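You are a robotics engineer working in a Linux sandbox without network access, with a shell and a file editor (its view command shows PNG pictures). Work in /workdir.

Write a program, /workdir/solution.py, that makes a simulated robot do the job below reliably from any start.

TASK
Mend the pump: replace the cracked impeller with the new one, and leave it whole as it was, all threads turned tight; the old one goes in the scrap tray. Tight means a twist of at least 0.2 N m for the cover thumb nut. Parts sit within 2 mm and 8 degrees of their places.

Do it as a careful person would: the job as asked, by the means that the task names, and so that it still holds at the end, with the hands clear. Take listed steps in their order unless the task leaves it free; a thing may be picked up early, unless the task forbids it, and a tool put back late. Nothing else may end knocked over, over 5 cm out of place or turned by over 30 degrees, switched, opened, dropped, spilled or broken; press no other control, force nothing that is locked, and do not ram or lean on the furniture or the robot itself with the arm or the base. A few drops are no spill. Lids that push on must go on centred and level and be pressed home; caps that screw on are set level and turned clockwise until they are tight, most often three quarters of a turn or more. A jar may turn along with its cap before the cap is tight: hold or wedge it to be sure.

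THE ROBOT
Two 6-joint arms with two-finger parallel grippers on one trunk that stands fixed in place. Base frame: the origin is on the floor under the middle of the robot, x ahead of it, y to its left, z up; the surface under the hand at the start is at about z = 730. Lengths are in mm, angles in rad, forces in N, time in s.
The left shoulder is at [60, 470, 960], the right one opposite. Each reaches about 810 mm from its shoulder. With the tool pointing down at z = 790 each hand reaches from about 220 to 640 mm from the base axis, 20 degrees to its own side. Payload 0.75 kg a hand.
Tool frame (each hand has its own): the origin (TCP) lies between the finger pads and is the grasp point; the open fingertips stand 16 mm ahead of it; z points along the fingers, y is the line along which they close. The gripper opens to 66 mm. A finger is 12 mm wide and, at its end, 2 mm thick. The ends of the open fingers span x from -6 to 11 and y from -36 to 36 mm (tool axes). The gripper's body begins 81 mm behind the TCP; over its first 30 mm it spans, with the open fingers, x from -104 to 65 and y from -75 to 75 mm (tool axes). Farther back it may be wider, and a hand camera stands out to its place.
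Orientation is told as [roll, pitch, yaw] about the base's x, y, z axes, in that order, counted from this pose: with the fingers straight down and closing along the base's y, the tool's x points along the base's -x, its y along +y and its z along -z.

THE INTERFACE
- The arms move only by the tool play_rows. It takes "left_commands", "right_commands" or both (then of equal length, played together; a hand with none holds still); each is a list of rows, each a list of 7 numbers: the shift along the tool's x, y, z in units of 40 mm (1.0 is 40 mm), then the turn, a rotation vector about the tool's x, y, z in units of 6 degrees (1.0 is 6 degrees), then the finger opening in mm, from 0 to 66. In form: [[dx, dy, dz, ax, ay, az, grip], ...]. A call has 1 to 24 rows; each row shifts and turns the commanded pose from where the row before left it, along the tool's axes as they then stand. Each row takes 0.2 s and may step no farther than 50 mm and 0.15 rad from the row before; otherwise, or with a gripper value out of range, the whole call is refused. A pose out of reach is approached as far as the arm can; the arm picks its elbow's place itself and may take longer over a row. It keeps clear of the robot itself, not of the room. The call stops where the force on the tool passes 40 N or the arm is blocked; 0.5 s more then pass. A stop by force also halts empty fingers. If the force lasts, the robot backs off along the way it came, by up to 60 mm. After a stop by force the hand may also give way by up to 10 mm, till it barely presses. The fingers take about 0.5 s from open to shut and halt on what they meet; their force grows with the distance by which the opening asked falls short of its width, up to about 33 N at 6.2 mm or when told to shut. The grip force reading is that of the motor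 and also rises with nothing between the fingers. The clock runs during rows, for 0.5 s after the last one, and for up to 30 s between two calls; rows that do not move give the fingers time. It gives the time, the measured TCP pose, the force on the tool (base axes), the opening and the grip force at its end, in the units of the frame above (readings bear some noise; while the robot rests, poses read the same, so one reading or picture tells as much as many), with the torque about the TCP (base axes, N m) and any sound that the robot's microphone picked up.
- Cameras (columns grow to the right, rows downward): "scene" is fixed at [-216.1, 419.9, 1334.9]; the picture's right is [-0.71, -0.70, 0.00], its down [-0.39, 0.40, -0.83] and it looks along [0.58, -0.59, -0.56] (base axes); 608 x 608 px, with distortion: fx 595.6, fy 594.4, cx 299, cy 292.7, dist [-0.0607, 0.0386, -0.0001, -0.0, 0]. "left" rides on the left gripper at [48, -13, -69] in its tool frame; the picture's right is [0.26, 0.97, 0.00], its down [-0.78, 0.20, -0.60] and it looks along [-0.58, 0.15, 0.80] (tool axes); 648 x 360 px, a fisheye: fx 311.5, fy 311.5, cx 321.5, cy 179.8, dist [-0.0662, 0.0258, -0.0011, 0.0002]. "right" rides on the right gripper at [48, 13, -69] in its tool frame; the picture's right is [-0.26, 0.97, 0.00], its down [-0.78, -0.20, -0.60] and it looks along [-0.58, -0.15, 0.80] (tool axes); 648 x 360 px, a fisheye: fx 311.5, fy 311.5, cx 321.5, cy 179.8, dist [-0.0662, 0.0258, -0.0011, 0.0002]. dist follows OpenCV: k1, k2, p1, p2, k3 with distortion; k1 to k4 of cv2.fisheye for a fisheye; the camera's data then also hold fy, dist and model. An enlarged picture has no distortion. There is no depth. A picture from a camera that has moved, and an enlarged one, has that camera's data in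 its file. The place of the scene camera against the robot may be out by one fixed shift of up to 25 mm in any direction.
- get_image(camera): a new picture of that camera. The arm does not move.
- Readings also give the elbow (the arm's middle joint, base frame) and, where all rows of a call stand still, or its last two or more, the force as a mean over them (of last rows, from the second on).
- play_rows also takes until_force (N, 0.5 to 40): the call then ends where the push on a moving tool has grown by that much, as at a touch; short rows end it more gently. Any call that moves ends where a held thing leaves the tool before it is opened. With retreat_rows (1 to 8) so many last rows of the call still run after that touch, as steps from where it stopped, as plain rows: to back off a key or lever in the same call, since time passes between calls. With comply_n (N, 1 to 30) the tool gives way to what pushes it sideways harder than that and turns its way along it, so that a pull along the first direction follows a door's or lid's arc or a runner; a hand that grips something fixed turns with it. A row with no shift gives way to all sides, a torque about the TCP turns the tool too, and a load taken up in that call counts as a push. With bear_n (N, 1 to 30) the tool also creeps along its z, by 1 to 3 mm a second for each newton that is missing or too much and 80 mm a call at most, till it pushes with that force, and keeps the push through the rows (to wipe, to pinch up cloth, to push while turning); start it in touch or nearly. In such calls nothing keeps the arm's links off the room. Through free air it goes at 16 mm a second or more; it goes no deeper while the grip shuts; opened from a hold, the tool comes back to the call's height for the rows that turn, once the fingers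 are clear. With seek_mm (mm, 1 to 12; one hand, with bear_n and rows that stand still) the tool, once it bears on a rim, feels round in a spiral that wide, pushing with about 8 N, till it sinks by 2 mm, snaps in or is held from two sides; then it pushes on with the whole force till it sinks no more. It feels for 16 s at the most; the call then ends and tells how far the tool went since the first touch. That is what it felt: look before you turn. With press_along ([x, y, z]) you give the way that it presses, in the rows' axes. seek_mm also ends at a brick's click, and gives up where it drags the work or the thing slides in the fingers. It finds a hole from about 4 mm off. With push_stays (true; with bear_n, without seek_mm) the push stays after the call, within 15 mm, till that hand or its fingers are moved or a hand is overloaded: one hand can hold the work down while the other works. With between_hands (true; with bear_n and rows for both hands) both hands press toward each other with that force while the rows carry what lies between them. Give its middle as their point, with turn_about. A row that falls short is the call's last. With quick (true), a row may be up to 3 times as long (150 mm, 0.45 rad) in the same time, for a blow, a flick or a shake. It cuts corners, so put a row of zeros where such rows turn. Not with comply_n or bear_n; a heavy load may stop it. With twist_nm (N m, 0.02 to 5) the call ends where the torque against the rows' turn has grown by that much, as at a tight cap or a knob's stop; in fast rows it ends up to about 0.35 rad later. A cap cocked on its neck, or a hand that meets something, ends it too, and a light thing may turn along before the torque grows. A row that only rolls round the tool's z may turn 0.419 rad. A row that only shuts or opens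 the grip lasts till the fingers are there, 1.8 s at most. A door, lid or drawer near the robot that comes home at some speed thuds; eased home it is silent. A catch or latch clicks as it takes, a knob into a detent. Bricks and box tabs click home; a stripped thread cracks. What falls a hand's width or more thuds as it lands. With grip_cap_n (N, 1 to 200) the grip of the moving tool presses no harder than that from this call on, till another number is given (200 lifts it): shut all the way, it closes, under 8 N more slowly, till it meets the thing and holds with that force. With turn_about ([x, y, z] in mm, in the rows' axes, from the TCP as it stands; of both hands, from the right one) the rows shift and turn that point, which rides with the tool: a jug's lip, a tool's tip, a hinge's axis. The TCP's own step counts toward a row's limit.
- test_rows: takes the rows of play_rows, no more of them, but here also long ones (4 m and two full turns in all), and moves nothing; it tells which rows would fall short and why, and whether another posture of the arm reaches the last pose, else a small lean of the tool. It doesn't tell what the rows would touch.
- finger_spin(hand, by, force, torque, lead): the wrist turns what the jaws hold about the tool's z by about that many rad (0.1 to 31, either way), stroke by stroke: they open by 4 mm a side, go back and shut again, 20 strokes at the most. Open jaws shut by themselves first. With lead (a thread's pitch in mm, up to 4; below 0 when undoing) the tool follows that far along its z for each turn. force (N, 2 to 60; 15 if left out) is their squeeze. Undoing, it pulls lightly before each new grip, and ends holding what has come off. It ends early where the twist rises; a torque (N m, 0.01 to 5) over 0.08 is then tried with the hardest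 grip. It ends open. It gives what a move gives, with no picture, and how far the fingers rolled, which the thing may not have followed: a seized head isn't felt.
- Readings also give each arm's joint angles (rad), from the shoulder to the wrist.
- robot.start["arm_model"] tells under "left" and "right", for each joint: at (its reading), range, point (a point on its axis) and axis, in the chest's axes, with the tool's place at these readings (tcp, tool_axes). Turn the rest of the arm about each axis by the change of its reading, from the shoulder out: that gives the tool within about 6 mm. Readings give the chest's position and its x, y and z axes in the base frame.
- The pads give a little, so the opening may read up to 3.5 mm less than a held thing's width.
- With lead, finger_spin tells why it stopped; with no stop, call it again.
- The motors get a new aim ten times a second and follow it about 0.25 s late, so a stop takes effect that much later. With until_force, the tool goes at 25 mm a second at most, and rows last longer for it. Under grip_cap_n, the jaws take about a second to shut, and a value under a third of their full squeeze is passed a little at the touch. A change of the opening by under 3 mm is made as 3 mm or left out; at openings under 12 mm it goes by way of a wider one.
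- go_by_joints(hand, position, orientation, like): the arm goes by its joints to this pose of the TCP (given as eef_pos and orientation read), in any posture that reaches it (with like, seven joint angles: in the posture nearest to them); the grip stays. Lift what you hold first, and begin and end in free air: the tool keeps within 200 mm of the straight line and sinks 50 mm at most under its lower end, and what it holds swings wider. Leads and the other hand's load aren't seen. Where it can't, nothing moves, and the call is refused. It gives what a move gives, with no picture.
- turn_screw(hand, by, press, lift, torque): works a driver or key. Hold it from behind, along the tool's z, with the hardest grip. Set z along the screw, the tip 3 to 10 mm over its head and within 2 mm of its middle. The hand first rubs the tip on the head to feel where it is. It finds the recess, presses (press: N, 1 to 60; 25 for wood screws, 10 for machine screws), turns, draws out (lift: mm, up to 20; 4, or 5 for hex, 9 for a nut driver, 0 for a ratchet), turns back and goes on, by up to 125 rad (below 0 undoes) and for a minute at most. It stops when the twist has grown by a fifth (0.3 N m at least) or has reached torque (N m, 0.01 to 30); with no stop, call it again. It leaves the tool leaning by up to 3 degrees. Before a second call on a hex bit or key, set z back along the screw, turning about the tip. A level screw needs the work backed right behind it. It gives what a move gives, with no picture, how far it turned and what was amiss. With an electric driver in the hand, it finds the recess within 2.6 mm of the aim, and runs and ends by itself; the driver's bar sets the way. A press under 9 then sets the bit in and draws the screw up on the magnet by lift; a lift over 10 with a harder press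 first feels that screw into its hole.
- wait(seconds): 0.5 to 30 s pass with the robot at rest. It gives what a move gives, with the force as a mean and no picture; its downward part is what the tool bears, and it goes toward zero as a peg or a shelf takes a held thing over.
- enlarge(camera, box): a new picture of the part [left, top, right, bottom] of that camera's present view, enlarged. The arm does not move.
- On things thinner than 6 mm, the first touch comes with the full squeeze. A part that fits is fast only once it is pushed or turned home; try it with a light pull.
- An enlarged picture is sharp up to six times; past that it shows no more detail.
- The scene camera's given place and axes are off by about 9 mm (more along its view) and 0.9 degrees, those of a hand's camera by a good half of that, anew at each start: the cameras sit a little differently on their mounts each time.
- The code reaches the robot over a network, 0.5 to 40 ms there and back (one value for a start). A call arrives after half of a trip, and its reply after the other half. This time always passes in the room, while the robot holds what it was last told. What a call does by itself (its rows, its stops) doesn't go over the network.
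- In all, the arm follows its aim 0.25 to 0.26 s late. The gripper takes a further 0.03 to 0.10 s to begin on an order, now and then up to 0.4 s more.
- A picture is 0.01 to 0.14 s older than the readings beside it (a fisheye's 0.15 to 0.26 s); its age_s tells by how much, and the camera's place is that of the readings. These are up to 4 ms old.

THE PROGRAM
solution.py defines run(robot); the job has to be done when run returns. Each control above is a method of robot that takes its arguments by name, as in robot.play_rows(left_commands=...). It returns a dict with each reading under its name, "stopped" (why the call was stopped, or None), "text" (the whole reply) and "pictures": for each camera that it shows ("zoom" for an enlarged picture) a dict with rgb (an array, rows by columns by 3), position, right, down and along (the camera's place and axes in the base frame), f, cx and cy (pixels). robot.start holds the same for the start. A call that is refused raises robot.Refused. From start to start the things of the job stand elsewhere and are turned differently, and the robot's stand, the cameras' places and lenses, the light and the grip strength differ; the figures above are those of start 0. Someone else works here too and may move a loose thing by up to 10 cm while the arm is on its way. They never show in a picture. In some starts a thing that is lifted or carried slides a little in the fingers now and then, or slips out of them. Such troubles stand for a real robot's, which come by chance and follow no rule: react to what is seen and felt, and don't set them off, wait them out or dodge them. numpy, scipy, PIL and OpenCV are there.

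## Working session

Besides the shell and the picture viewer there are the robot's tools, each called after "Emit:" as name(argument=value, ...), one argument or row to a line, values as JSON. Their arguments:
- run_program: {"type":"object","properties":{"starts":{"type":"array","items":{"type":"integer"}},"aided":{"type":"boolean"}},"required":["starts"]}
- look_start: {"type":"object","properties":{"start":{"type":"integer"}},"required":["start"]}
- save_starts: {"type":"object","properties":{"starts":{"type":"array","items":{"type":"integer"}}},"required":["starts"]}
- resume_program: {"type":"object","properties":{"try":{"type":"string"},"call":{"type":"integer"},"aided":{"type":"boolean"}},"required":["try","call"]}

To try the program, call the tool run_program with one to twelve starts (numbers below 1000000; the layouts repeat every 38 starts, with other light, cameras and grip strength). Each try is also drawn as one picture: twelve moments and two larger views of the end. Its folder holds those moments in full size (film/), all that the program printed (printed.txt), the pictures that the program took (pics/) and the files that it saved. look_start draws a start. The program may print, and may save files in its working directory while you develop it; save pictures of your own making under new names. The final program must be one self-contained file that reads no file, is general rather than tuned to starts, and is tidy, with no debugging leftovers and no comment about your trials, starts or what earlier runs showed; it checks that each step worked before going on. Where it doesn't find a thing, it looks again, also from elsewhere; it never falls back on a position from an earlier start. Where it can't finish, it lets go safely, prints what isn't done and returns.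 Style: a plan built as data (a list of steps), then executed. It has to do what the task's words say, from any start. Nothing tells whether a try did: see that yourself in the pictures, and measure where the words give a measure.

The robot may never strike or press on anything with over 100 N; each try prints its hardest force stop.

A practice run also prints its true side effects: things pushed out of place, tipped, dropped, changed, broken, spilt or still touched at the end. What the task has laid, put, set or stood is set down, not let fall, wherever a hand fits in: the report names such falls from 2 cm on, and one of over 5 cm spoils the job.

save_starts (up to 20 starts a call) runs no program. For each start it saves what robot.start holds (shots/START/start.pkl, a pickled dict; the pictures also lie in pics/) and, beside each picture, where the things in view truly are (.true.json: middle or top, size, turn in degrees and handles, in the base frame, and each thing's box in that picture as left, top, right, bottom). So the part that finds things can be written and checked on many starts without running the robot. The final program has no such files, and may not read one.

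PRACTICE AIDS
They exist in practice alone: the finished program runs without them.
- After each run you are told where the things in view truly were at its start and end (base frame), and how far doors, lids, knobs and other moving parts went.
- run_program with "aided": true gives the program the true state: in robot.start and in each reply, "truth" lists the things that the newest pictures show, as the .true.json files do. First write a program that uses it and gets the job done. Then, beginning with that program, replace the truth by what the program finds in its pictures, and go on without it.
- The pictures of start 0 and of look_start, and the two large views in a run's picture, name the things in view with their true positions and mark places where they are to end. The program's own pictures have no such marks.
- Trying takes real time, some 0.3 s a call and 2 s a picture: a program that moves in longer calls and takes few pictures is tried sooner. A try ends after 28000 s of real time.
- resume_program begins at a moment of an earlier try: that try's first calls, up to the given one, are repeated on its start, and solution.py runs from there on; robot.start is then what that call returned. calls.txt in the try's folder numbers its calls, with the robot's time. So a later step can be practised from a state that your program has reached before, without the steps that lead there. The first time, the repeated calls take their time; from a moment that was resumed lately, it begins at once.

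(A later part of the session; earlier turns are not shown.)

```bash
cd /workdir; cat x4.py t13.py t8.py; ls runs
```

```text
PAD=np.array([0.4,0,11.])
def run(robot):
    robot=Spy(robot,('015_start0',136))
    T={t['name']:t for t in robot.start['truth']}
    W=frame((*T['pump cover']['centre'][:2],730))
    M=make_pump()+placed(make_cover(),frame((0,0,80)))
    L,R=Arm(robot,'left'),Arm(robot,'right')
    for a in(L,R): a.find_mount(Picture(robot.start['pictures'][a.name]))
    R.step(pointing_down((280,-380,1050),0))
    a=L; a.grip=44
    def loc(M):
        p=a.look(); before=a.pose; f=a.locate(p,M,W,[a.fingers()]); draw(p,[f],'loc')
        d=six_of(inv(before)@a.pose); say('loc',round(f.support,2),int(f.seen),d[:3],np.degrees(d[3:])); return p
    def zoom(point,half):
        p=Picture(robot.start['pictures'][a.name]); c=np.clip(p.project(carry(inv(a.camera),point)),half,p.size-half)
        robot.enlarge(camera=a.name,box=[int(c[0]-half),int(c[1]-half),int(c[0]+half),int(c[1]+half)])
    def st(tag): say(tag,'nut in tool',carry(inv(a.pose),nut),'roll',a.joints[5],brief(a))
    LEAN=[0]
    def at(h,y): return pointing_down(nut+UP*h,az+y,LEAN[0])@frame(-PAD)
    for side in(1,-1):
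        M2=M+sum([placed(make_nut(),frame((0,s*54,85))) for s in((-1,1) if side==1 else(-1,))],[])
        nut=carry(W,(0,54*side,92)); az=a.azimuth(nut)
        if side==1: a.step(pointing_down(carry(W,(0,0,190))-50*np.array([np.cos(az),np.sin(az),0]),az)); loc(M2)
        a.step(at(50,-1)); loc(M2)
        a.step(at(25,-2.8)); loc(M2)
        g=at(0,-2.8); a.step(g,stride=10); a.settle(g,spread((.8,.8,1.2),1)); st('at')
        turns=0
        for stroke in range(8):
            a.squeeze(0); st('shut')
            a.swing(nut,5.6); turns+=5.6/6.283; st(f'rolled {turns:.2f}')
            if stroke==7: break
            a.squeeze(36); a.swing(nut,-5.6)
            a.settle(at(turns,-2.8),spread((1.5,1.5,2),1.5))
        a.step(raised(a.pose,8),stride=4,free=False); st('lifted')
        a.step(raised(a.pose,50),stride=10); st('lifted')
        nut=carry(W,(-100,95,7) if side==1 else (-95,20,7)); az=a.azimuth(nut); y=az*-1 if side==-1 else 0
        y=-az
        a.step(at(140,y)); a.step(at(25,y)); a.step(at(-2,y),stride=5,free=False); st('down'); a.squeeze(40); a.look(); a.step(at(140,y))
    nut=carry(W,(0,0,93)); az=a.azimuth(nut); a.grip=50; PAD[0]=3
    a.step(at(60,0)); loc(M)
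    for b in([204,0,444,240],): robot.enlarge(camera='left',box=b)
    a.step(at(30,0)); loc(M)
    g=at(0,0); a.step(g,stride=10); a.settle(g,spread((.8,.8,1.2),1)); a.squeeze(0); st('shut'); a.look()
    a.step(at(8,0),stride=3,free=False); st('up'); a.step(at(50,0),stride=10); st('up'); a.look()
    a.step(raised(a.pose,40)); a.look(); a.step(frame((-60,0,0))@a.pose); a.look(); a.step(frame((0,280,30))@a.pose); a.look()
    a=R; az=a.azimuth(W[:3,3]); rad=np.array([np.cos(az),np.sin(az),0]); O=make_pump()
    for back,h,lean in((70,200,0),(40,150,0),(10,130,0),(70,120,.3)):
        a.step(pointing_down(carry(W,(0,0,h))-back*rad,az,lean)); p=loc(O)
        c=p.project(carry(inv(a.camera),carry(W,(0,0,80))))
        zoom(carry(W,(0,0,80)),80)

    def tr(name,near=None):
        c=[t for t in _spy.truth if t['name']==name]
        if near is not None: c.sort(key=lambda t:np.linalg.norm(np.array(t['centre'])-near))
        return c[0] if c else None
    def st(tag,name):
        t=tr(name,a.pose[:3,3]); say(tag,t and (t['centre'],t['yaw'],t['tilt']),'tcp',carry(a.pose,PAD),'roll',a.joints[5],brief(a))
    a.grip=40; nut=carry(W,(0,0,88)); LEAN[0]=.2; PAD[0]=2; PAD[2]=11; N='cracked impeller'
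    a.step(at(35,0)); loc(O); g=at(0,0); a.step(g,stride=10); a.settle(g,spread((.8,.8,1.2),1)); a.squeeze(0); st('shut',N); a.look()
    for h in(6,12,18,24,30,45):
        a.step(at(h,0),stride=3,free=h>30); st('up',N)
    a.look(); zoom(carry(a.pose,(0,0,20)),120)
    a.step(at(80,0)); a.look()
    nut=np.array([390,-100,766.]); az=a.azimuth(nut); a.step(at(130,0)); a.step(at(25,0)); a.step(at(-2,0),stride=5,free=False); st('down',N); a.squeeze(40); a.step(at(50,0)); a.look(); zoom(nut,100); a.step(at(130,0))
    az=a.azimuth(W[:3,3])
    for back,h,lean,y in((40,150,0,0),(20,120,0.1,0),(40,120,.2,0),(30,125,0,1.57)):
        rad=np.array([np.cos(az),np.sin(az),0])
        a.step(pointing_down(carry(W,(0,0,h))-back*rad,az+y,lean)); p=loc(O)
        zoom(carry(W,(0,0,70)),70)
    nut=np.array([271,-202,766.]); az=a.azimuth(nut); a.grip=60
    for back,h,lean,y in((0,130,0,-.5),(20,50,0,-.5),(-20,50,0,-.5)):
        rad=np.array([np.cos(az+y),np.sin(az+y),0])
        a.step(pointing_down(nut+UP*h-back*rad,az+y,lean)); a.look(); zoom(nut-UP*10,90)
    N='new impeller'; a.grip=40; y=np.radians(128+90-180)+az*0-az+np.radians(0)
    y=wrap(a.azimuth(W[:3,3])+np.radians(128+90)-az,np.pi/3)
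    a.step(at(30,y)); g=at(0,y); a.step(g,stride=10); a.settle(g,spread((.8,.8,1.2),1)); a.squeeze(0); st('shut',N)
    a.step(at(40,y),stride=10); st('up',N); a.look(); zoom(carry(a.pose,(0,0,20)),120); a.step(at(150,y))
    nut=carry(W,(0,0,88)); az=a.azimuth(nut)
    def trim(N,xy,yaw,period):
        t=tr(N,a.pose[:3,3]); c=np.array(t['centre'])
        d=0 if yaw is None else wrap(np.radians(yaw-t['yaw']),period)
        return frame((xy[0],xy[1],c[2]))@upright((0,0,0),d)@frame(-c)@a.pose
    a.step(at(65,0)); a.look(); st('over',N); a.step(at(40,0)); a.look(); st('over',N)
    g=trim(N,W[:2,3],-90,np.pi/3); a.settle(g,spread((.6,.6,2),.7)); st('trim',N); a.look(); zoom(carry(a.pose,(0,0,30)),120)
    z0=tr(N)['centre'][2]; g=a.pose
    for z in(832,826,820,814,808,802):
        a.step(raised(g,z-z0),stride=3,free=False); st(f'down {z}',N)
    a.look()
    for k in range(2):
        if tr(N)['centre'][2]>806:
            for dy in(.15,-.15,.3,-.3):
                a.step(frame(W[:3,3])@upright((0,0,0),dy)@frame(-W[:3,3])@raised(g,tr(N)['centre'][2]-3-z0),free=False); st(f'wiggle {dy}',N)
    a.squeeze(40); st('open',N); a.step(raised(a.pose,50),stride=10); a.look(); zoom(carry(W,(0,0,80)),80); st('left',N); a.step(raised(a.pose,50))
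    a.step(pointing_down((280,-380,1050),0))
    a=L; N='pump cover'; nut=carry(W,(0,0,93)); az=a.azimuth(nut); LEAN[0]=0; PAD[0]=3
    a.step(at(90,0)); a.look(); a.step(at(35,0)); a.look(); st('over',N)
    g=trim(N,W[:2,3],-90,np.pi); a.settle(g,spread((.6,.6,2),.5)); st('trim',N); a.look()
    z0=tr(N)['centre'][2]; g=a.pose
    for z in(840,834,828,822,819):
        a.step(raised(g,z-z0),stride=3,free=False); st(f'down {z}',N)
    a.squeeze(46); st('open',N); a.step(raised(a.pose,50),stride=10); loc(M); a.step(raised(a.pose,30))
    N='cover thumb nut'; PAD[0]=.4
    for side,spot in((-1,(254,65,737)),(1,(251,138,737))):
        nut=np.array(tr(N,np.array(spot))['centre']); az=a.azimuth(nut); y=-az; a.grip=40
        a.step(at(140,y)); a.step(at(50,y)); a.look(); zoom(nut,60); a.step(at(25,y)); a.look(); g=at(0,y); a.step(g,stride=10); a.settle(g,spread((.8,.8,1.2),1)); a.squeeze(0); st('shut',N)
        a.step(at(40,y),stride=10); st('up',N); a.look(); zoom(carry(a.pose,(0,0,10)),80); a.step(at(150,y))
        nut=carry(W,(0,54*side,92)); az=a.azimuth(nut)
        a.step(at(50,2.7)); a.step(at(22,2.7)); loc(M); st('over',N)
        g=trim(N,nut,None,0); a.settle(g,spread((.6,.6,2),.7)); st('trim',N); a.look(); zoom(carry(a.pose,(0,0,20)),80)
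        z0=tr(N,nut)['centre'][2]; g=a.pose
        for z in(836,831,826):
            a.step(raised(g,z-z0),stride=3,free=False); st(f'down {z}',N)
        for stroke in range(9):
            for k in range(4 if stroke>4 else 1):
                ok=a.swing(nut,-5.5/(4 if stroke>4 else 1),twist_nm=.35); st(f'rolled {stroke} {ok}',N)
                if not ok: break
            if not ok:
                robot.wait(seconds=.5)
                for k in range(5): a.swing(nut,-.04); st('more',N)
                a.squeeze(36); st('open',N); break
            a.squeeze(36); a.swing(nut,5.5)
            a.settle(at(tr(N,nut)['centre'][2]-822,2.7),spread((1.5,1.5,2),1.5)); a.squeeze(0)
        a.step(raised(a.pose,50),stride=10); loc(M); a.step(raised(a.pose,30))
# detection test on all saved starts (hand cameras only)
from dv import *
import pickle
def whole():
    p=pump_body(); p.solids=p.solids+placed(make_cover(),frame((0,0,80)))+sum([placed(make_nut(),frame((0,s*54,85))) for s in(-1,1)],[]); return p
T=[whole(),impeller('new impeller',BLUE,5),scrap_tray()]
class R: pass
for s in range(int(sys.argv[1]),int(sys.argv[2])):
    R.start=pickle.load(open(f'shots/{s}/start.pkl','rb')); tr={}
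    for f in glob.glob(f'shots/{s}/**/*.true.json',recursive=True):
        J=json.load(open(f)); J=J if isinstance(J,list) else J.get('things',J)
        for t in J: tr[t['name']]=t
    out=[]
    for h in('left','right'):
        a=Arm(R,h); p=Picture(R.start['pictures'][h]); a.find_mount(p)
        for th in T:
            t=tr.get({'pump':'pump cover'}.get(th.name,th.name)); t0=time.time(); res=[]
            for pl in likely_places(p,a.camera,th.marks,np.array([400,50,730.]),(250,450)):
                oth=[a.fingers()]
                sc,st,yaw=max(((*slid(p,th.solids,inv(a.camera)@upright(pl,y),oth,12),y) for y in np.arange(0,th.period-.01,.26)),key=lambda x:x[0])
                f=a.sight(p,th.solids,upright(pl,yaw),oth,spread((15,15,.3),(.2,.2,15)),st)
                P=a.true_pose(a.joints,f.lesson[0])@a.mount@f.pose
                d=np.linalg.norm(P[:2,3]-t['centre'][:2]) if t else -1
                res.append(f"{'*' if f.good else ''}{f.support:.2f}/{f.seen:.0f} d{d:.0f} y{np.degrees(wrap(yaw_of(P)-np.radians(t['yaw']+90),th.period)) if t else 0:.0f}")
            if res: out.append(f"{h[0]}:{th.name[:4]} "+', '.join(res))
    print(s,' | '.join(out),flush=True)
import sys
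from dv import *
L=loadlog('runs/'+sys.argv[1]); ims=[]
for n in sys.argv[4:]:
    e=L[int(n)]
    for k,v in e['pics'].items():
        im=cv2.imdecode(v['rgb'],1)[...,::-1].copy(); cv2.putText(im,n,(8,25),0,.8,(0,255,255),2); ims.append(im)
mont(ims,'v/a.png',int(sys.argv[2]),int(sys.argv[3]))
002_start1
004_start2
005_start2
006_start2
007_start0
007_start11
007_start2
008_start13
008_start19
009_start11
009_start2
010_start2
011_start2
012_start0
013_start0
014_start0
015_start0
016_start0
017_start0
018_start0
019_start0
020_start0
```

```bash
cd /workdir; python t8.py 020_start0 3 1944 223 225 227 239 242 250 256 315 318 325 330 337; cat runs/020_start0/dev.txt | cut -c1-260 | tail -120
```

```text
[142 240s] up ([350.0, 45.0, 805.0], -90.0, 0) tcp [349.99  45.12 818.44] roll 0.0 F=[5.8, 8.9, -4.0] M=[0.3, -0.09, 0.01] open=16.3 ff=33.0 lag=[ -1. -44.   9.   4.  -2.  -2.]
[143 242s] up ([350.0, 45.0, 809.0], -90.0, 0) tcp [350.02  44.97 823.07] roll -0.0 F=[0.0, 1.5, -5.9] M=[0.23, -0.15, -0.02] open=16.3 ff=32.9 lag=[ -2. -43.  -3.   7.   5.  -1.]
[144 244s] up ([350.0, 45.0, 811.0], -90.0, 0) tcp [350.02  44.88 825.08] roll -0.0 F=[2.4, 4.9, -8.5] M=[0.38, -0.23, -0.01] open=16.3 ff=33.2 lag=[ -2. -47.  -9.   7.  15.  -1.]
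[145 246s] up ([350.0, 45.0, 820.0], -90.0, 0) tcp [350.05  44.71 834.3 ] roll -0.0 F=[1.3, 2.5, -8.6] M=[0.36, -0.26, 0.0] open=16.3 ff=32.9 lag=[ -2. -42.  -7.   7.   9.  -1.]
[146 248s] up ([350.0, 45.0, 825.0], -90.0, 0) tcp [349.94  44.9  838.79] roll 0.0 F=[0.6, 2.0, -7.2] M=[0.34, -0.19, -0.03] open=16.3 ff=33.3 lag=[ -3. -46.  -5.   8.   8.  -4.]
[147 250s] up ([350.0, 44.0, 842.0], -90.0, 0) tcp [350.09  44.15 856.32] roll 0.0 F=[-0.6, -0.7, -5.8] M=[0.21, -0.11, 0.0] open=16.3 ff=33.3 lag=[ -2. -40.  -7.   7.   3.  -4.]
[154 257s] down ([391.0, -100.0, 752.0], -102.0, 0) tcp [391.22 -99.77 766.7 ] roll -0.01 F=[1.0, -1.4, 7.4] M=[-0.42, 0.06, 0.08] open=16.3 ff=33.0 lag=[ 2. 11.  7.  0. -5.  5.]
[161 263s] loc 0.94 250 [-0.18 -0.04 -0.67] [ 0.08 -0.24  0.1 ]
[164 265s] loc 0.85 233 [-0.44  0.01 -0.63] [-0.02  0.05  0.02]
[167 266s] loc 0.89 266 [-0.84  0.23 -0.01] [-0.03 -0.04 -0.1 ]
[170 270s] loc 0.8 292 [0.55 0.07 1.18] [-0.25  0.26 -0.3 ]
[184 283s]    settled 2 [0.51 0.61 0.76] [ 0.5  -0.07  0.13]
[185 284s] shut ([274.0, -204.0, 752.0], 128.0, 2) tcp [ 270.83 -202.2   766.28] roll 0.4 F=[0.2, 0.6, -0.4] M=[-0.16, 0.08, -0.06] open=10.9 ff=32.8 lag=[-0. -5.  4. -7. -3.  8.]
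[186 286s] up ([274.0, -204.0, 793.0], 128.0, 2) tcp [ 271.25 -203.02  806.91] roll 0.35 F=[-1.1, -0.9, -6.6] M=[0.17, -0.14, 0.07] open=10.9 ff=33.0 lag=[ -2. -20.  -7.  -1.   3.   2.]
[191 290s] over ([354.0, 46.0, 867.0], 151.0, 1) tcp [350.32  45.62 879.36] roll 0.01 F=[-7.3, -13.5, -1.8] M=[0.16, -0.15, -0.01] open=10.9 ff=33.0 lag=[ 1.  1. -4.  5.  6. -7.]
[193 291s] over ([354.0, 45.0, 844.0], 151.0, 1) tcp [350.38  45.06 856.7 ] roll 0.01 F=[1.4, 2.3, 2.4] M=[-0.23, 0.08, -0.04] open=10.9 ff=32.7 lag=[ -4.  -5.  23.   5. -14.  -7.]
[198 297s]    settled 5 [ 0.2  -0.42  0.06] [ 0.3  -0.25  0.14]
[198 297s] trim ([350.0, 46.0, 844.0], 150.0, 1) tcp [346.18  45.55 856.65] roll 0.04 F=[-1.4, -1.4, -4.8] M=[0.23, -0.1, 0.01] open=10.9 ff=32.8 lag=[ -3. -41.   5.   2.  -5.   0.]
[201 298s] down 832 ([351.0, 45.0, 831.0], 150.0, 1) tcp [346.3   44.95 843.85] roll 0.03 F=[2.0, 2.7, 2.1] M=[-0.2, 0.17, -0.01] open=10.9 ff=33.3 lag=[-3.  3. 10.  5. -5.  1.]
[202 300s] down 826 ([351.0, 46.0, 830.0], 150.0, 1) tcp [346.51  45.8  842.48] roll 0.04 F=[-7.4, -12.7, 3.3] M=[-0.33, 0.16, 0.0] open=10.9 ff=33.0 lag=[ -3.   8.  -1.   5. -12.  -1.]
[203 302s] down 820 ([351.0, 47.0, 830.0], 150.0, 1) tcp [347.15  46.48 842.34] roll 0.04 F=[0.0, -0.3, 15.9] M=[-0.42, 0.21, -0.01] open=10.9 ff=33.4 lag=[ -3.  17.  16.   6. -15.  -2.]
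[204 304s] down 814 ([352.0, 47.0, 830.0], 150.0, 1) tcp [347.29  46.75 842.39] roll 0.03 F=[-0.6, -1.0, 20.9] M=[-0.55, 0.31, -0.03] open=10.9 ff=33.1 lag=[ -2.  29.  15.   5. -18.   2.]
[205 306s] down 808 ([352.0, 47.0, 830.0], 150.0, 1) tcp [347.51  47.01 842.34] roll 0.03 F=[-6.5, -11.0, 22.4] M=[-0.61, 0.42, 0.01] open=10.9 ff=33.0 lag=[ -2.  39.   9.   4. -24.   1.]
[206 309s] down 802 ([352.0, 47.0, 830.0], 150.0, 0) tcp [347.85  47.05 842.28] roll 0.04 F=[-9.8, -20.9, 26.6] M=[-0.68, 0.55, 0.04] open=10.5 ff=32.9 lag=[  3.  49.   3.   8. -30.  -4.]
[208 310s] wiggle 0.15 ([351.0, 45.0, 830.0], 158.0, 1) tcp [346.91  44.49 842.23] roll -0.13 F=[-8.0, -10.9, 0.9] M=[0.24, -0.21, -0.03] open=10.9 ff=32.7 lag=[-3.  7. -5.  7.  2. -9.]
[209 312s] wiggle -0.15 ([350.0, 45.0, 830.0], 141.0, 1) tcp [345.94  46.1  842.3 ] roll 0.21 F=[-5.5, -13.7, 2.2] M=[0.18, -0.11, 0.02] open=10.9 ff=32.4 lag=[  2.  12. -13.   5.  10.   2.]
[210 314s] wiggle 0.3 ([350.0, 46.0, 830.0], 167.0, 1) tcp [346.14  45.4  842.24] roll -0.3 F=[-2.6, -3.9, 2.2] M=[-0.08, -0.04, 0.01] open=10.9 ff=33.1 lag=[-4.  4.  2.  4. -1. -8.]
[211 316s] wiggle -0.3 ([349.0, 47.0, 830.0], 133.0, 1) tcp [345.5   48.27 842.51] roll 0.38 F=[-6.8, -11.6, 0.4] M=[0.29, -0.1, 0.02] open=10.9 ff=33.0 lag=[-0.  4.  3.  4. -2.  1.]
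[212 318s] wiggle 0.15 ([350.0, 47.0, 830.0], 158.0, 1) tcp [346.39  46.45 842.36] roll -0.13 F=[-1.9, -1.3, -0.1] M=[0.26, -0.16, -0.01] open=10.9 ff=32.7 lag=[ -4. -23.  16.   5.  -6.  -9.]
[213 319s] wiggle -0.15 ([350.0, 47.0, 830.0], 141.0, 1) tcp [345.89  47.27 842.57] roll 0.2 F=[-1.0, -1.8, 3.4] M=[-0.17, 0.17, 0.02] open=10.9 ff=32.9 lag=[ 2.  6. -1. -1.  1.  4.]
[214 321s] wiggle 0.3 ([350.0, 46.0, 830.0], 167.0, 1) tcp [346.46  45.18 842.33] roll -0.31 F=[6.1, 11.9, 11.6] M=[-0.13, -0.06, 0.0] open=10.9 ff=32.8 lag=[-4.  4. 20.  6. -2. -5.]
[215 323s] wiggle -0.3 ([350.0, 47.0, 830.0], 133.0, 1) tcp [345.9   48.   842.62] roll 0.37 F=[-6.5, -11.6, 0.2] M=[0.23, -0.1, 0.02] open=10.9 ff=33.1 lag=[ 2.  6. -0. -1.  1.  3.]
[216 324s] open ([348.0, 47.0, 827.0], 133.0, 7) tcp [345.9   48.2  842.72] roll 0.38 F=[-4.7, -9.6, -1.5] M=[0.16, -0.13, 0.04] open=39.8 ff=0.1 lag=[ -0. -16.  14.   4. -11.  -4.]
[219 326s] left ([348.0, 48.0, 827.0], 135.0, 7) tcp [346.15  46.47 882.9 ] roll 0.37 F=[-0.7, -1.4, -4.2] M=[0.18, -0.09, 0.04] open=39.8 ff=0.0 lag=[  0. -41.  -6.   8.   4.  -6.]
[225 334s] over ([351.0, 44.0, 857.0], -90.0, 0) tcp [351.53  43.94 859.77] roll -0.07 F=[2.9, -3.5, 5.6] M=[0.11, 0.19, 0.04] open=29.2 ff=33.1 lag=[ -2.   1.  19.   3. -11.  -2.]
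[226 336s]    settled 1 [ 0.25 -0.46  1.95] [-0.32 -0.25 -0.  ]
[226 336s] trim ([350.0, 46.0, 855.0], -90.0, 1) tcp [350.29  45.4  857.84] roll -0.07 F=[-0.8, 2.0, 3.0] M=[-0.17, -0.09, 0.0] open=29.2 ff=33.1 lag=[ 1. -0. 14.  2. -3. -2.]
[228 338s] down 840 ([352.0, 44.0, 849.0], -96.0, 14) tcp [352.83  43.13 850.8 ] roll -0.07 F=[4.1, -4.2, 13.5] M=[0.1, 0.19, 0.02] open=29.2 ff=33.5 lag=[  1.  12.  23.   5. -11.   1.]
[229 340s] down 834 ([353.0, 44.0, 848.0], -97.0, 14) tcp [354.09  42.92 849.43] roll -0.08 F=[3.2, -2.6, 15.8] M=[0.1, 0.21, 0.0] open=28.9 ff=32.6 lag=[ 4. 23. 20.  7. -9.  1.]
[230 342s] down 828 ([354.0, 43.0, 848.0], -98.0, 14) tcp [355.36  42.04 849.66] roll -0.07 F=[1.1, -0.3, 22.6] M=[0.26, 0.22, 0.05] open=28.9 ff=33.5 lag=[  6.  33.  24.   9. -13.   0.]
[231 345s] down 822 ([353.0, 43.0, 838.0], -100.0, 0) tcp [353.81  42.7  838.65] roll -0.07 F=[2.2, 0.1, 14.5] M=[0.12, 0.1, 0.05] open=28.6 ff=32.8 lag=[ 6. 30. 12.  4. -1. -3.]
[232 347s] down 819 ([353.0, 43.0, 838.0], -100.0, 0) tcp [353.81  42.83 838.64] roll -0.07 F=[-4.3, 6.6, 13.5] M=[-0.36, -0.06, 0.07] open=28.6 ff=33.0 lag=[ 5. 33. 14.  5. -4. -4.]
[233 348s] open ([353.0, 43.0, 838.0], -100.0, 2) tcp [353.82  42.18 838.46] roll -0.07 F=[3.0, -5.3, 0.3] M=[0.15, 0.06, -0.04] open=45.6 ff=0.0 lag=[  0. -15.   5.   3.   1.   2.]
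[235 350s] loc 0.41 215 [ 0.18 -0.02 -0.07] [-0.03 -0.01  0.01]
[247 362s]    settled 4 [-0.61  0.14  0.18] [0.35 0.27 0.15]
[248 364s] shut ([255.0, 63.0, 737.0], -146.0, 0) tcp [255.02  64.34 736.73] roll 1.04 F=[1.2, -3.3, 2.4] M=[0.06, -0.23, 0.05] open=24.8 ff=33.0 lag=[ 1. -7.  2.  8.  3.  2.]
[249 366s] up ([253.0, 65.0, 774.0], -146.0, 1) tcp [253.07  66.34 773.18] roll 1.05 F=[-0.5, 1.0, -4.3] M=[-0.14, -0.11, -0.05] open=24.8 ff=32.7 lag=[ -0. -31.  -7.   7.   5.   1.]
[255 372s] loc 0.79 372 [ 0.03 -0.01 -0.01] [0.17 0.2  0.09]
[255 372s] over ([350.0, -9.0, 845.0], -50.0, 0) tcp [350.47  -9.52 844.74] roll 2.62 F=[2.3, -3.0, 2.5] M=[0.12, 0.13, 0.02] open=24.8 ff=33.2 lag=[ -3.  -3.  26.   3. -15.   4.]
[255 372s]    settled 0 [0. 0. 0.] [0. 0. 0.]
[255 372s] trim ([350.0, -9.0, 845.0], -50.0, 0) tcp [350.47  -9.52 844.74] roll 2.62 F=[2.3, -3.0, 2.5] M=[0.12, 0.13, 0.02] open=24.8 ff=33.2 lag=[ -3.  -3.  26.   3. -15.   4.]
[258 374s] down 836 ([351.0, -9.0, 837.0], -49.0, 0) tcp [350.8   -9.36 836.53] roll 2.62 F=[2.4, -2.7, 4.3] M=[0.16, 0.17, 0.01] open=24.8 ff=32.7 lag=[ -3.   0.  21.   5. -11.   3.]
[259 375s] down 831 ([351.0, -10.0, 833.0], -49.0, 1) tcp [350.8  -10.13 832.96] roll 2.63 F=[2.6, -2.4, 6.5] M=[0.17, 0.03, -0.03] open=24.8 ff=32.9 lag=[-2.  3. 21.  7. -9.  2.]
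[260 376s] down 826 ([350.0, -10.0, 830.0], -49.0, 1) tcp [350.59 -10.04 830.06] roll 2.62 F=[1.2, -1.7, 5.6] M=[0.25, 0.06, -0.01] open=24.8 ff=32.6 lag=[ -2.   5.  23.   5. -15.   3.]
[261 380s] rolled 0 True ([350.0, -9.0, 827.0], -2.0, 0) tcp [350.83  -9.22 826.65] roll -2.86 F=[4.3, -8.0, 11.5] M=[0.22, 0.04, 0.03] open=24.8 ff=33.1 lag=[ -1.   5.  13.   5.  -5. -12.]
[264 385s]    settled 1 [ 0.43 -0.35  1.97] [ 0.27 -0.12 -0.42]
[266 390s] rolled 1 True ([350.0, -9.0, 826.0], 43.0, 0) tcp [349.61  -8.63 824.35] roll -2.86 F=[6.2, -11.1, 3.5] M=[0.14, 0.12, 0.06] open=24.5 ff=32.9 lag=[  0. -17.  12.   5.   1. -13.]
[271 398s]    settled 3 [ 0.36 -0.16 -0.84] [0.2  0.29 0.22]
[273 402s] rolled 2 True ([350.0, -9.0, 825.0], 89.0, 0) tcp [349.97  -8.92 826.56] roll -2.86 F=[-3.1, 3.8, -2.1] M=[-0.15, 0.0, 0.07] open=24.5 ff=32.9 lag=[  0. -17.   5.   3.   1. -16.]
[275 406s]    settled 0 [ 0.56 -0.15 -1.85] [ 0.26  0.28 -0.07]
[277 411s] rolled 3 True ([350.0, -9.0, 825.0], 133.0, 0) tcp [349.87  -8.85 825.97] roll -2.86 F=[-3.5, 4.9, -1.1] M=[-0.22, 0.02, 0.04] open=24.5 ff=32.8 lag=[  1. -17.   3.   2.   3. -16.]
[279 416s]    settled 0 [ 0.16  1.02 -0.78] [ 0.6   0.29 -0.3 ]
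[281 420s] rolled 4 True ([350.0, -9.0, 824.0], 180.0, 0) tcp [350.48  -9.59 825.29] roll -2.86 F=[-0.1, 1.4, -0.7] M=[0.21, 0.09, 0.1] open=24.5 ff=33.1 lag=[  1. -17.   5.   4.   0.  -5.]
[283 424s]    settled 0 [-0.26  0.12 -0.57] [0.54 0.3  0.1 ]
[285 427s] rolled 5 True ([350.0, -9.0, 823.0], 102.0, 0) tcp [349.45  -8.9  824.57] roll 1.26 F=[0.5, -2.9, 0.2] M=[0.29, 0.22, 0.02] open=24.8 ff=33.2 lag=[ -0. -15.   4.   2.  -2.  -8.]
[286 429s] rolled 5 True ([350.0, -9.0, 823.0], 23.0, 0) tcp [349.55  -8.6  824.46] roll -0.12 F=[-0.3, 0.9, -0.1] M=[-0.02, 0.24, 0.05] open=24.8 ff=32.8 lag=[ -1. -17.   5.   3.  -4.  -5.]
[287 430s] rolled 5 True ([350.0, -9.0, 823.0], -56.0, 0) tcp [349.94  -8.58 824.36] roll -1.49 F=[0.2, -2.0, 0.1] M=[0.16, 0.32, 0.04] open=24.8 ff=33.4 lag=[ -1. -17.   5.   5.  -3. -10.]
[288 431s] rolled 5 True ([350.0, -9.0, 823.0], -135.0, 0) tcp [349.96  -8.96 824.17] roll -2.87 F=[0.5, 0.1, -0.5] M=[0.1, 0.26, 0.03] open=24.8 ff=33.2 lag=[ -0. -19.   8.   2.  -5. -11.]
[291 437s]    settled 1 [-0.04  0.15 -0.99] [ 0.72  0.18 -0.3 ]
[293 440s] rolled 6 True ([350.0, -9.0, 823.0], 148.0, 0) tcp [348.84  -9.3  823.67] roll 1.27 F=[-0.6, 0.7, 0.6] M=[-0.16, 0.03, 0.06] open=24.1 ff=33.8 lag=[ -2. -18.   6.   4.  -4. -13.]
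[294 441s] rolled 6 True ([350.0, -9.0, 822.0], 70.0, 0) tcp [349.23  -7.69 823.84] roll -0.11 F=[-6.6, 11.9, -0.4] M=[-0.25, 0.05, 0.04] open=24.1 ff=32.8 lag=[ -0. -16.   3.   4.  -6. -16.]
[295 442s] rolled 6 True ([350.0, -9.0, 822.0], -9.0, 0) tcp [350.53  -8.21 823.57] roll -1.49 F=[-0.2, 0.8, -0.1] M=[0.19, 0.3, 0.05] open=24.1 ff=32.7 lag=[  1. -18.   6.   4.  -3. -10.]
[296 444s] rolled 6 True ([350.0, -9.0, 822.0], -79.0, 0) tcp [349.95  -9.09 823.68] roll -2.84 F=[3.8, -4.9, 0.0] M=[0.16, 0.14, 0.43] open=24.1 ff=33.4 lag=[ -0. -20.   8.   3.  -4. -35.]
[300 450s]    settled 2 [-0.38  0.25 -0.59] [ 0.65  0.41 -0.07]
[302 452s] STOP stopped in row 3 (left hand): the torque grew by the amount asked; the commanded pose is now the measured one
[302 452s] rolled 7 False ([350.0, -9.0, 822.0], -89.0, 0) tcp [348.15 -13.74 822.82] roll 2.24 F=[2.3, -7.6, 0.2] M=[0.1, 0.19, -0.35] open=24.1 ff=33.0 lag=[-0. -0.  0.  0. -0.  0.]
[304 454s] more ([350.0, -9.0, 822.0], -89.0, 0) tcp [348.26 -13.74 822.92] roll 2.24 F=[-1.8, 0.2, -2.5] M=[-0.27, -0.07, 0.11] open=23.8 ff=33.0 lag=[  0.  -0.   1.  -0.  -0. -47.]
[305 455s] more ([350.0, -9.0, 822.0], -89.0, 0) tcp [348.36 -13.64 822.81] roll 2.21 F=[0.6, -3.0, -0.1] M=[-0.2, -0.05, 0.24] open=23.8 ff=32.9 lag=[  0.  -0.   0.   0.  -0. -55.]
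[306 456s] more ([350.0, -9.0, 822.0], -89.0, 0) tcp [348.25 -13.65 822.82] roll 2.17 F=[5.7, -13.7, -0.2] M=[0.08, 0.04, 0.1] open=23.8 ff=33.6 lag=[  0.   1.  -1.  -0.   1. -50.]
[307 456s] more ([350.0, -9.0, 822.0], -89.0, 0) tcp [347.93 -13.96 822.82] roll 2.13 F=[7.2, -13.7, -0.5] M=[0.14, 0.15, 0.24] open=23.5 ff=33.0 lag=[  1.   0.  -0.  -4.   1. -55.]
[308 457s] more ([350.0, -9.0, 822.0], -89.0, 0) tcp [347.44 -14.26 822.92] roll 2.09 F=[-1.8, -0.1, 0.0] M=[-0.31, 0.07, 0.14] open=23.1 ff=33.6 lag=[ -1.   1.  -1.  -1.   2. -52.]
[309 458s] open ([350.0, -9.0, 822.0], -89.0, 0) tcp [347.6  -10.14 820.63] roll 2.12 F=[6.2, -11.1, -0.8] M=[-0.03, -0.04, 0.01] open=36.0 ff=0.1 lag=[  4. -17.  -0.   4.  -9. -28.]
[311 460s] loc 0.42 477 [ 0.17 -0.01 -0.06] [-0.09 -0.07 -0.02]
[322 472s]    settled 3 [ 0.64 -0.5   0.38] [-0.48 -0.24  0.21]
[323 474s] shut ([252.0, 137.0, 737.0], -153.0, 0) tcp [250.17 138.07 736.64] roll 0.99 F=[0.7, -3.2, 0.9] M=[0.13, 0.02, -0.08] open=24.5 ff=32.8 lag=[ -9.   9.  -3.   5. -17. -42.]
[324 476s] up ([252.0, 138.0, 779.0], -153.0, 1) tcp [250.24 138.85 777.65] roll 1.0 F=[3.3, -5.0, -4.0] M=[-0.15, -0.08, 0.04] open=24.5 ff=32.6 lag=[-10.  -7.   3.   2. -20. -48.]
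[330 482s] loc 0.85 181 [-1.12  0.31 -1.94] [-0.06  0.22  0.25]
[330 482s] over ([350.0, 105.0, 842.0], -50.0, 1) tcp [350.87 103.08 842.9 ] roll 2.64 F=[2.6, -1.9, 1.9] M=[0.08, 0.14, 0.05] open=24.5 ff=33.2 lag=[  2.  21.  -2.  -1. -15. -42.]
[336 489s]    settled 6 [ 0.35 -0.76  0.59] [ 0.13 -0.05 -0.  ]
[336 489s] trim ([350.0, 100.0, 841.0], -50.0, 1) tcp [350.52  97.83 842.31] roll 2.64 F=[-4.7, 3.4, 0.7] M=[0.14, 0.06, 0.01] open=24.5 ff=33.2 lag=[  2.  20. -18.   1. -11. -38.]
[339 490s] down 836 ([349.0, 100.0, 836.0], -50.0, 1) tcp [349.72  98.63 837.43] roll 2.64 F=[1.2, -1.6, 2.3] M=[0.12, 0.12, -0.02] open=24.5 ff=32.9 lag=[  2.  28.  -9.   0.  -8. -38.]
[340 492s] down 831 ([350.0, 100.0, 833.0], -50.0, 1) tcp [350.21  98.05 834.61] roll 2.64 F=[-5.7, 6.2, 1.7] M=[0.12, 0.13, 0.02] open=24.5 ff=32.4 lag=[  2.  28. -17.   1. -18. -38.]
[341 493s] down 826 ([350.0, 99.0, 828.0], -51.0, 0) tcp [350.54  97.62 829.45] roll 2.64 F=[1.2, 0.3, 5.5] M=[0.03, 0.17, 0.01] open=24.5 ff=32.8 lag=[  2.  30.  -5.   2. -10. -39.]
[342 496s] rolled 0 True ([350.0, 99.0, 827.0], -6.0, 0) tcp [352.    98.65 828.05] roll -2.84 F=[1.7, -0.8, 4.4] M=[0.29, -0.02, 0.01] open=24.5 ff=32.9 lag=[  4.  28.  -7.   8.  -5. -54.]
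[345 502s]    settled 1 [-1.17 -0.15 -0.64] [ 0.35  0.05 -1.24]
[347 507s] rolled 1 True ([350.0, 99.0, 826.0], 42.0, 0) tcp [350.58  98.96 826.85] roll -2.82 F=[-0.4, -1.5, -2.8] M=[0.16, 0.0, 0.04] open=24.1 ff=33.2 lag=[ -1.   4. -11.   4.  -9. -55.]
[351 513s]    settled 2 [ 0.24  0.14 -0.64] [ 0.21  0.15 -0.84]
[353 518s] rolled 2 True ([350.0, 99.0, 825.0], 90.0, 0) tcp [349.99  99.37 825.75] roll -2.82 F=[2.0, -3.4, -1.3] M=[0.18, 0.06, 0.07] open=24.8 ff=32.9 lag=[  1.   5. -13.   5.  -6. -55.]
[357 525s]    settled 2 [0.28 0.58 0.02] [ 0.43  0.59 -0.6 ]
[359 529s] rolled 3 True ([350.0, 99.0, 825.0], 136.0, 0) tcp [350.34  99.25 824.28] roll -2.82 F=[3.9, -2.7, -0.4] M=[0.08, 0.22, 0.0] open=24.1 ff=32.8 lag=[  1.   4. -11.   7.  -8. -53.]
[363 536s]    settled 2 [ 0.98 -0.13  0.12] [ 0.44  0.5  -0.15]
[365 540s] rolled 4 True ([350.0, 99.0, 824.0], -178.0, 0) tcp [349.32  99.55 823.49] roll -2.83 F=[-1.0, 2.0, -4.2] M=[-0.25, -0.11, 0.0] open=24.8 ff=32.8 lag=[  2.   4. -10.   2.  -9. -53.]
[369 547s]    settled 2 [-0.56  0.09 -1.  ] [ 0.52  0.74 -0.2 ]
[371 550s] rolled 5 True ([350.0, 99.0, 823.0], 104.0, 0) tcp [349.65  99.3  824.97] roll 1.29 F=[0.1, -1.6, 0.5] M=[-0.22, 0.01, 0.06] open=24.1 ff=33.2 lag=[ -2.   4.  -9.   1. -16. -51.]
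[372 551s] rolled 5 True ([350.0, 99.0, 823.0], 26.0, 0) tcp [350.01  99.55 824.56] roll -0.08 F=[1.5, -1.0, -0.5] M=[-0.2, 0.24, 0.09] open=24.1 ff=32.9 lag=[  0.   4. -10.  -0. -16. -56.]
[373 552s] rolled 5 True ([350.0, 99.0, 823.0], -53.0, 0) tcp [349.98  99.48 824.46] roll -1.46 F=[0.5, -1.1, -1.7] M=[-0.02, 0.0, -0.02] open=24.1 ff=32.8 lag=[  1.   3.  -9.   2. -16. -51.]
[374 554s] rolled 5 True ([350.0, 99.0, 823.0], -132.0, 0) tcp [349.94  99.45 824.39] roll -2.83 F=[2.4, -2.6, -0.8] M=[-0.17, 0.16, 0.06] open=24.1 ff=33.1 lag=[  0.   4. -11.   2. -11. -54.]
[378 561s]    settled 2 [ 0.33 -0.39  0.68] [ 0.69  0.77 -0.21]
[380 563s] rolled 6 True ([350.0, 99.0, 823.0], 151.0, 0) tcp [350.21  99.76 822.22] roll 1.29 F=[-0.2, 1.8, -0.5] M=[-0.22, -0.04, 0.04] open=24.8 ff=33.3 lag=[ -1.   5. -12.   4. -11. -55.]
[381 564s] rolled 6 True ([350.0, 99.0, 822.0], 72.0, 0) tcp [350.27  99.2  822.12] roll -0.08 F=[-0.2, 1.8, 0.2] M=[-0.33, 0.08, 0.06] open=24.8 ff=32.5 lag=[ -0.   4. -12.   3. -11. -56.]
[382 566s] rolled 6 True ([350.0, 99.0, 822.0], -6.0, 0) tcp [349.84  99.02 822.03] roll -1.46 F=[-1.0, 1.1, -0.1] M=[-0.14, 0.06, 0.07] open=24.8 ff=32.7 lag=[ -0.   5. -13.   3.  -9. -53.]
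[383 567s] STOP stopped in row 4 (left hand): the torque grew by the amount asked; the commanded pose is now the measured one
[383 567s] rolled 6 False ([350.0, 99.0, 822.0], -45.0, 0) tcp [352.96  98.07 822.29] roll -2.65 F=[1.6, -1.2, 0.0] M=[-0.15, -0.17, -0.26] open=24.1 ff=33.1 lag=[ 0.  0. -0.  0.  0.  0.]
[385 569s] more ([350.0, 99.0, 822.0], -44.0, 0) tcp [353.18  98.04 822.31] roll -2.65 F=[4.6, -6.3, 0.6] M=[0.21, 0.0, 0.15] open=24.1 ff=33.4 lag=[  2.   1.  -2.  -3.   4. -37.]
[386 570s] more ([350.0, 99.0, 822.0], -44.0, 0) tcp [353.28  97.96 822.31] roll -2.68 F=[1.3, -0.9, 0.2] M=[-0.02, -0.06, 0.3] open=24.1 ff=33.0 lag=[  1.   1.  -1.  -2.   3. -53.]
[387 571s] more ([350.0, 99.0, 822.0], -45.0, 0) tcp [353.37  97.78 822.4 ] roll -2.71 F=[1.5, -2.7, -0.4] M=[0.12, -0.08, 0.3] open=23.8 ff=32.8 lag=[  2.  -1.   2.  -4.  -0. -57.]
[388 571s] more ([350.0, 99.0, 822.0], -47.0, 0) tcp [353.38  97.59 822.41] roll -2.76 F=[1.4, -3.0, -1.4] M=[0.14, 0.01, 0.35] open=23.8 ff=32.6 lag=[  1.  -0.   1.  -4.   2. -54.]
[389 572s] more ([350.0, 99.0, 822.0], -48.0, 0) tcp [353.19  97.59 822.32] roll -2.79 F=[3.6, -6.2, -0.4] M=[0.08, -0.02, 0.32] open=23.8 ff=32.8 lag=[  1.   1.  -1.  -5.   4. -56.]
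[390 573s] open ([350.0, 99.0, 822.0], -48.0, 0) tcp [353.92  96.44 822.67] roll -2.79 F=[1.0, 1.0, -0.3] M=[0.17, 0.06, 0.0] open=36.0 ff=0.1 lag=[  1.   5. -11.  -1.  -6. -26.]
[392 575s] loc 0.42 222 [ 0.48 -0.09  0.74] [-0.01 -0.15 -0.14]
```

View /workdir/start0/pics/000_scene.png

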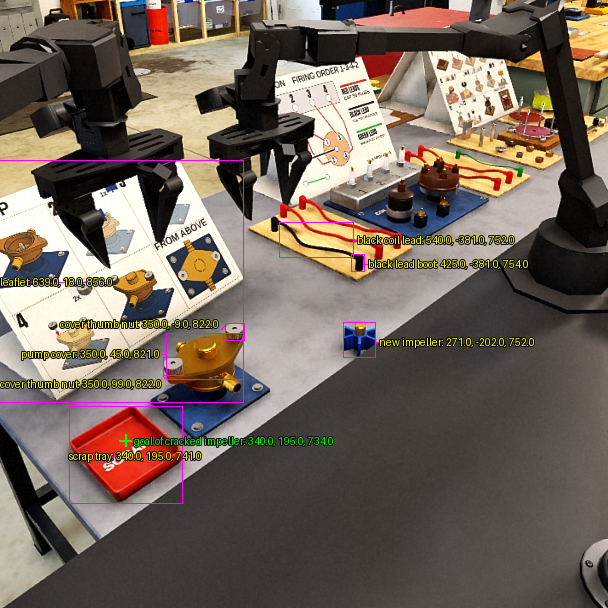

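View /workdir/v/a.png

```text
read_image /workdir/v/a.png failed: ret.returncode=1, ret.stderr=b'convert: the picture is 5832x4320 pixels; each side may be at most 4096\n'
```

```bash
cd /workdir; cat mont.py; python t8.py 020_start0 3 648 223 225 227 239 242 250 256 315 318 325 330 337
```

```text
import sys,cv2,numpy as np
def mont(files,out,cols,w=None):
    ims=[cv2.imread(f) if isinstance(f,str) else f for f in files]
    if w: ims=[cv2.resize(i,(w,int(i.shape[0]*w/i.shape[1])),interpolation=cv2.INTER_AREA if w<i.shape[1] else cv2.INTER_CUBIC) for i in ims]
    H=max(i.shape[0] for i in ims);W=max(i.shape[1] for i in ims)
    rows=(len(ims)+cols-1)//cols
    o=np.zeros((rows*H,cols*W,3),np.uint8)
    for k,i in enumerate(ims):
        o[k//cols*H:k//cols*H+i.shape[0],k%cols*W:k%cols*W+i.shape[1]]=i
    cv2.imwrite(out,o)
if __name__=='__main__':
    mont(sys.argv[4:],sys.argv[1],int(sys.argv[2]),int(sys.argv[3]) or None)
```

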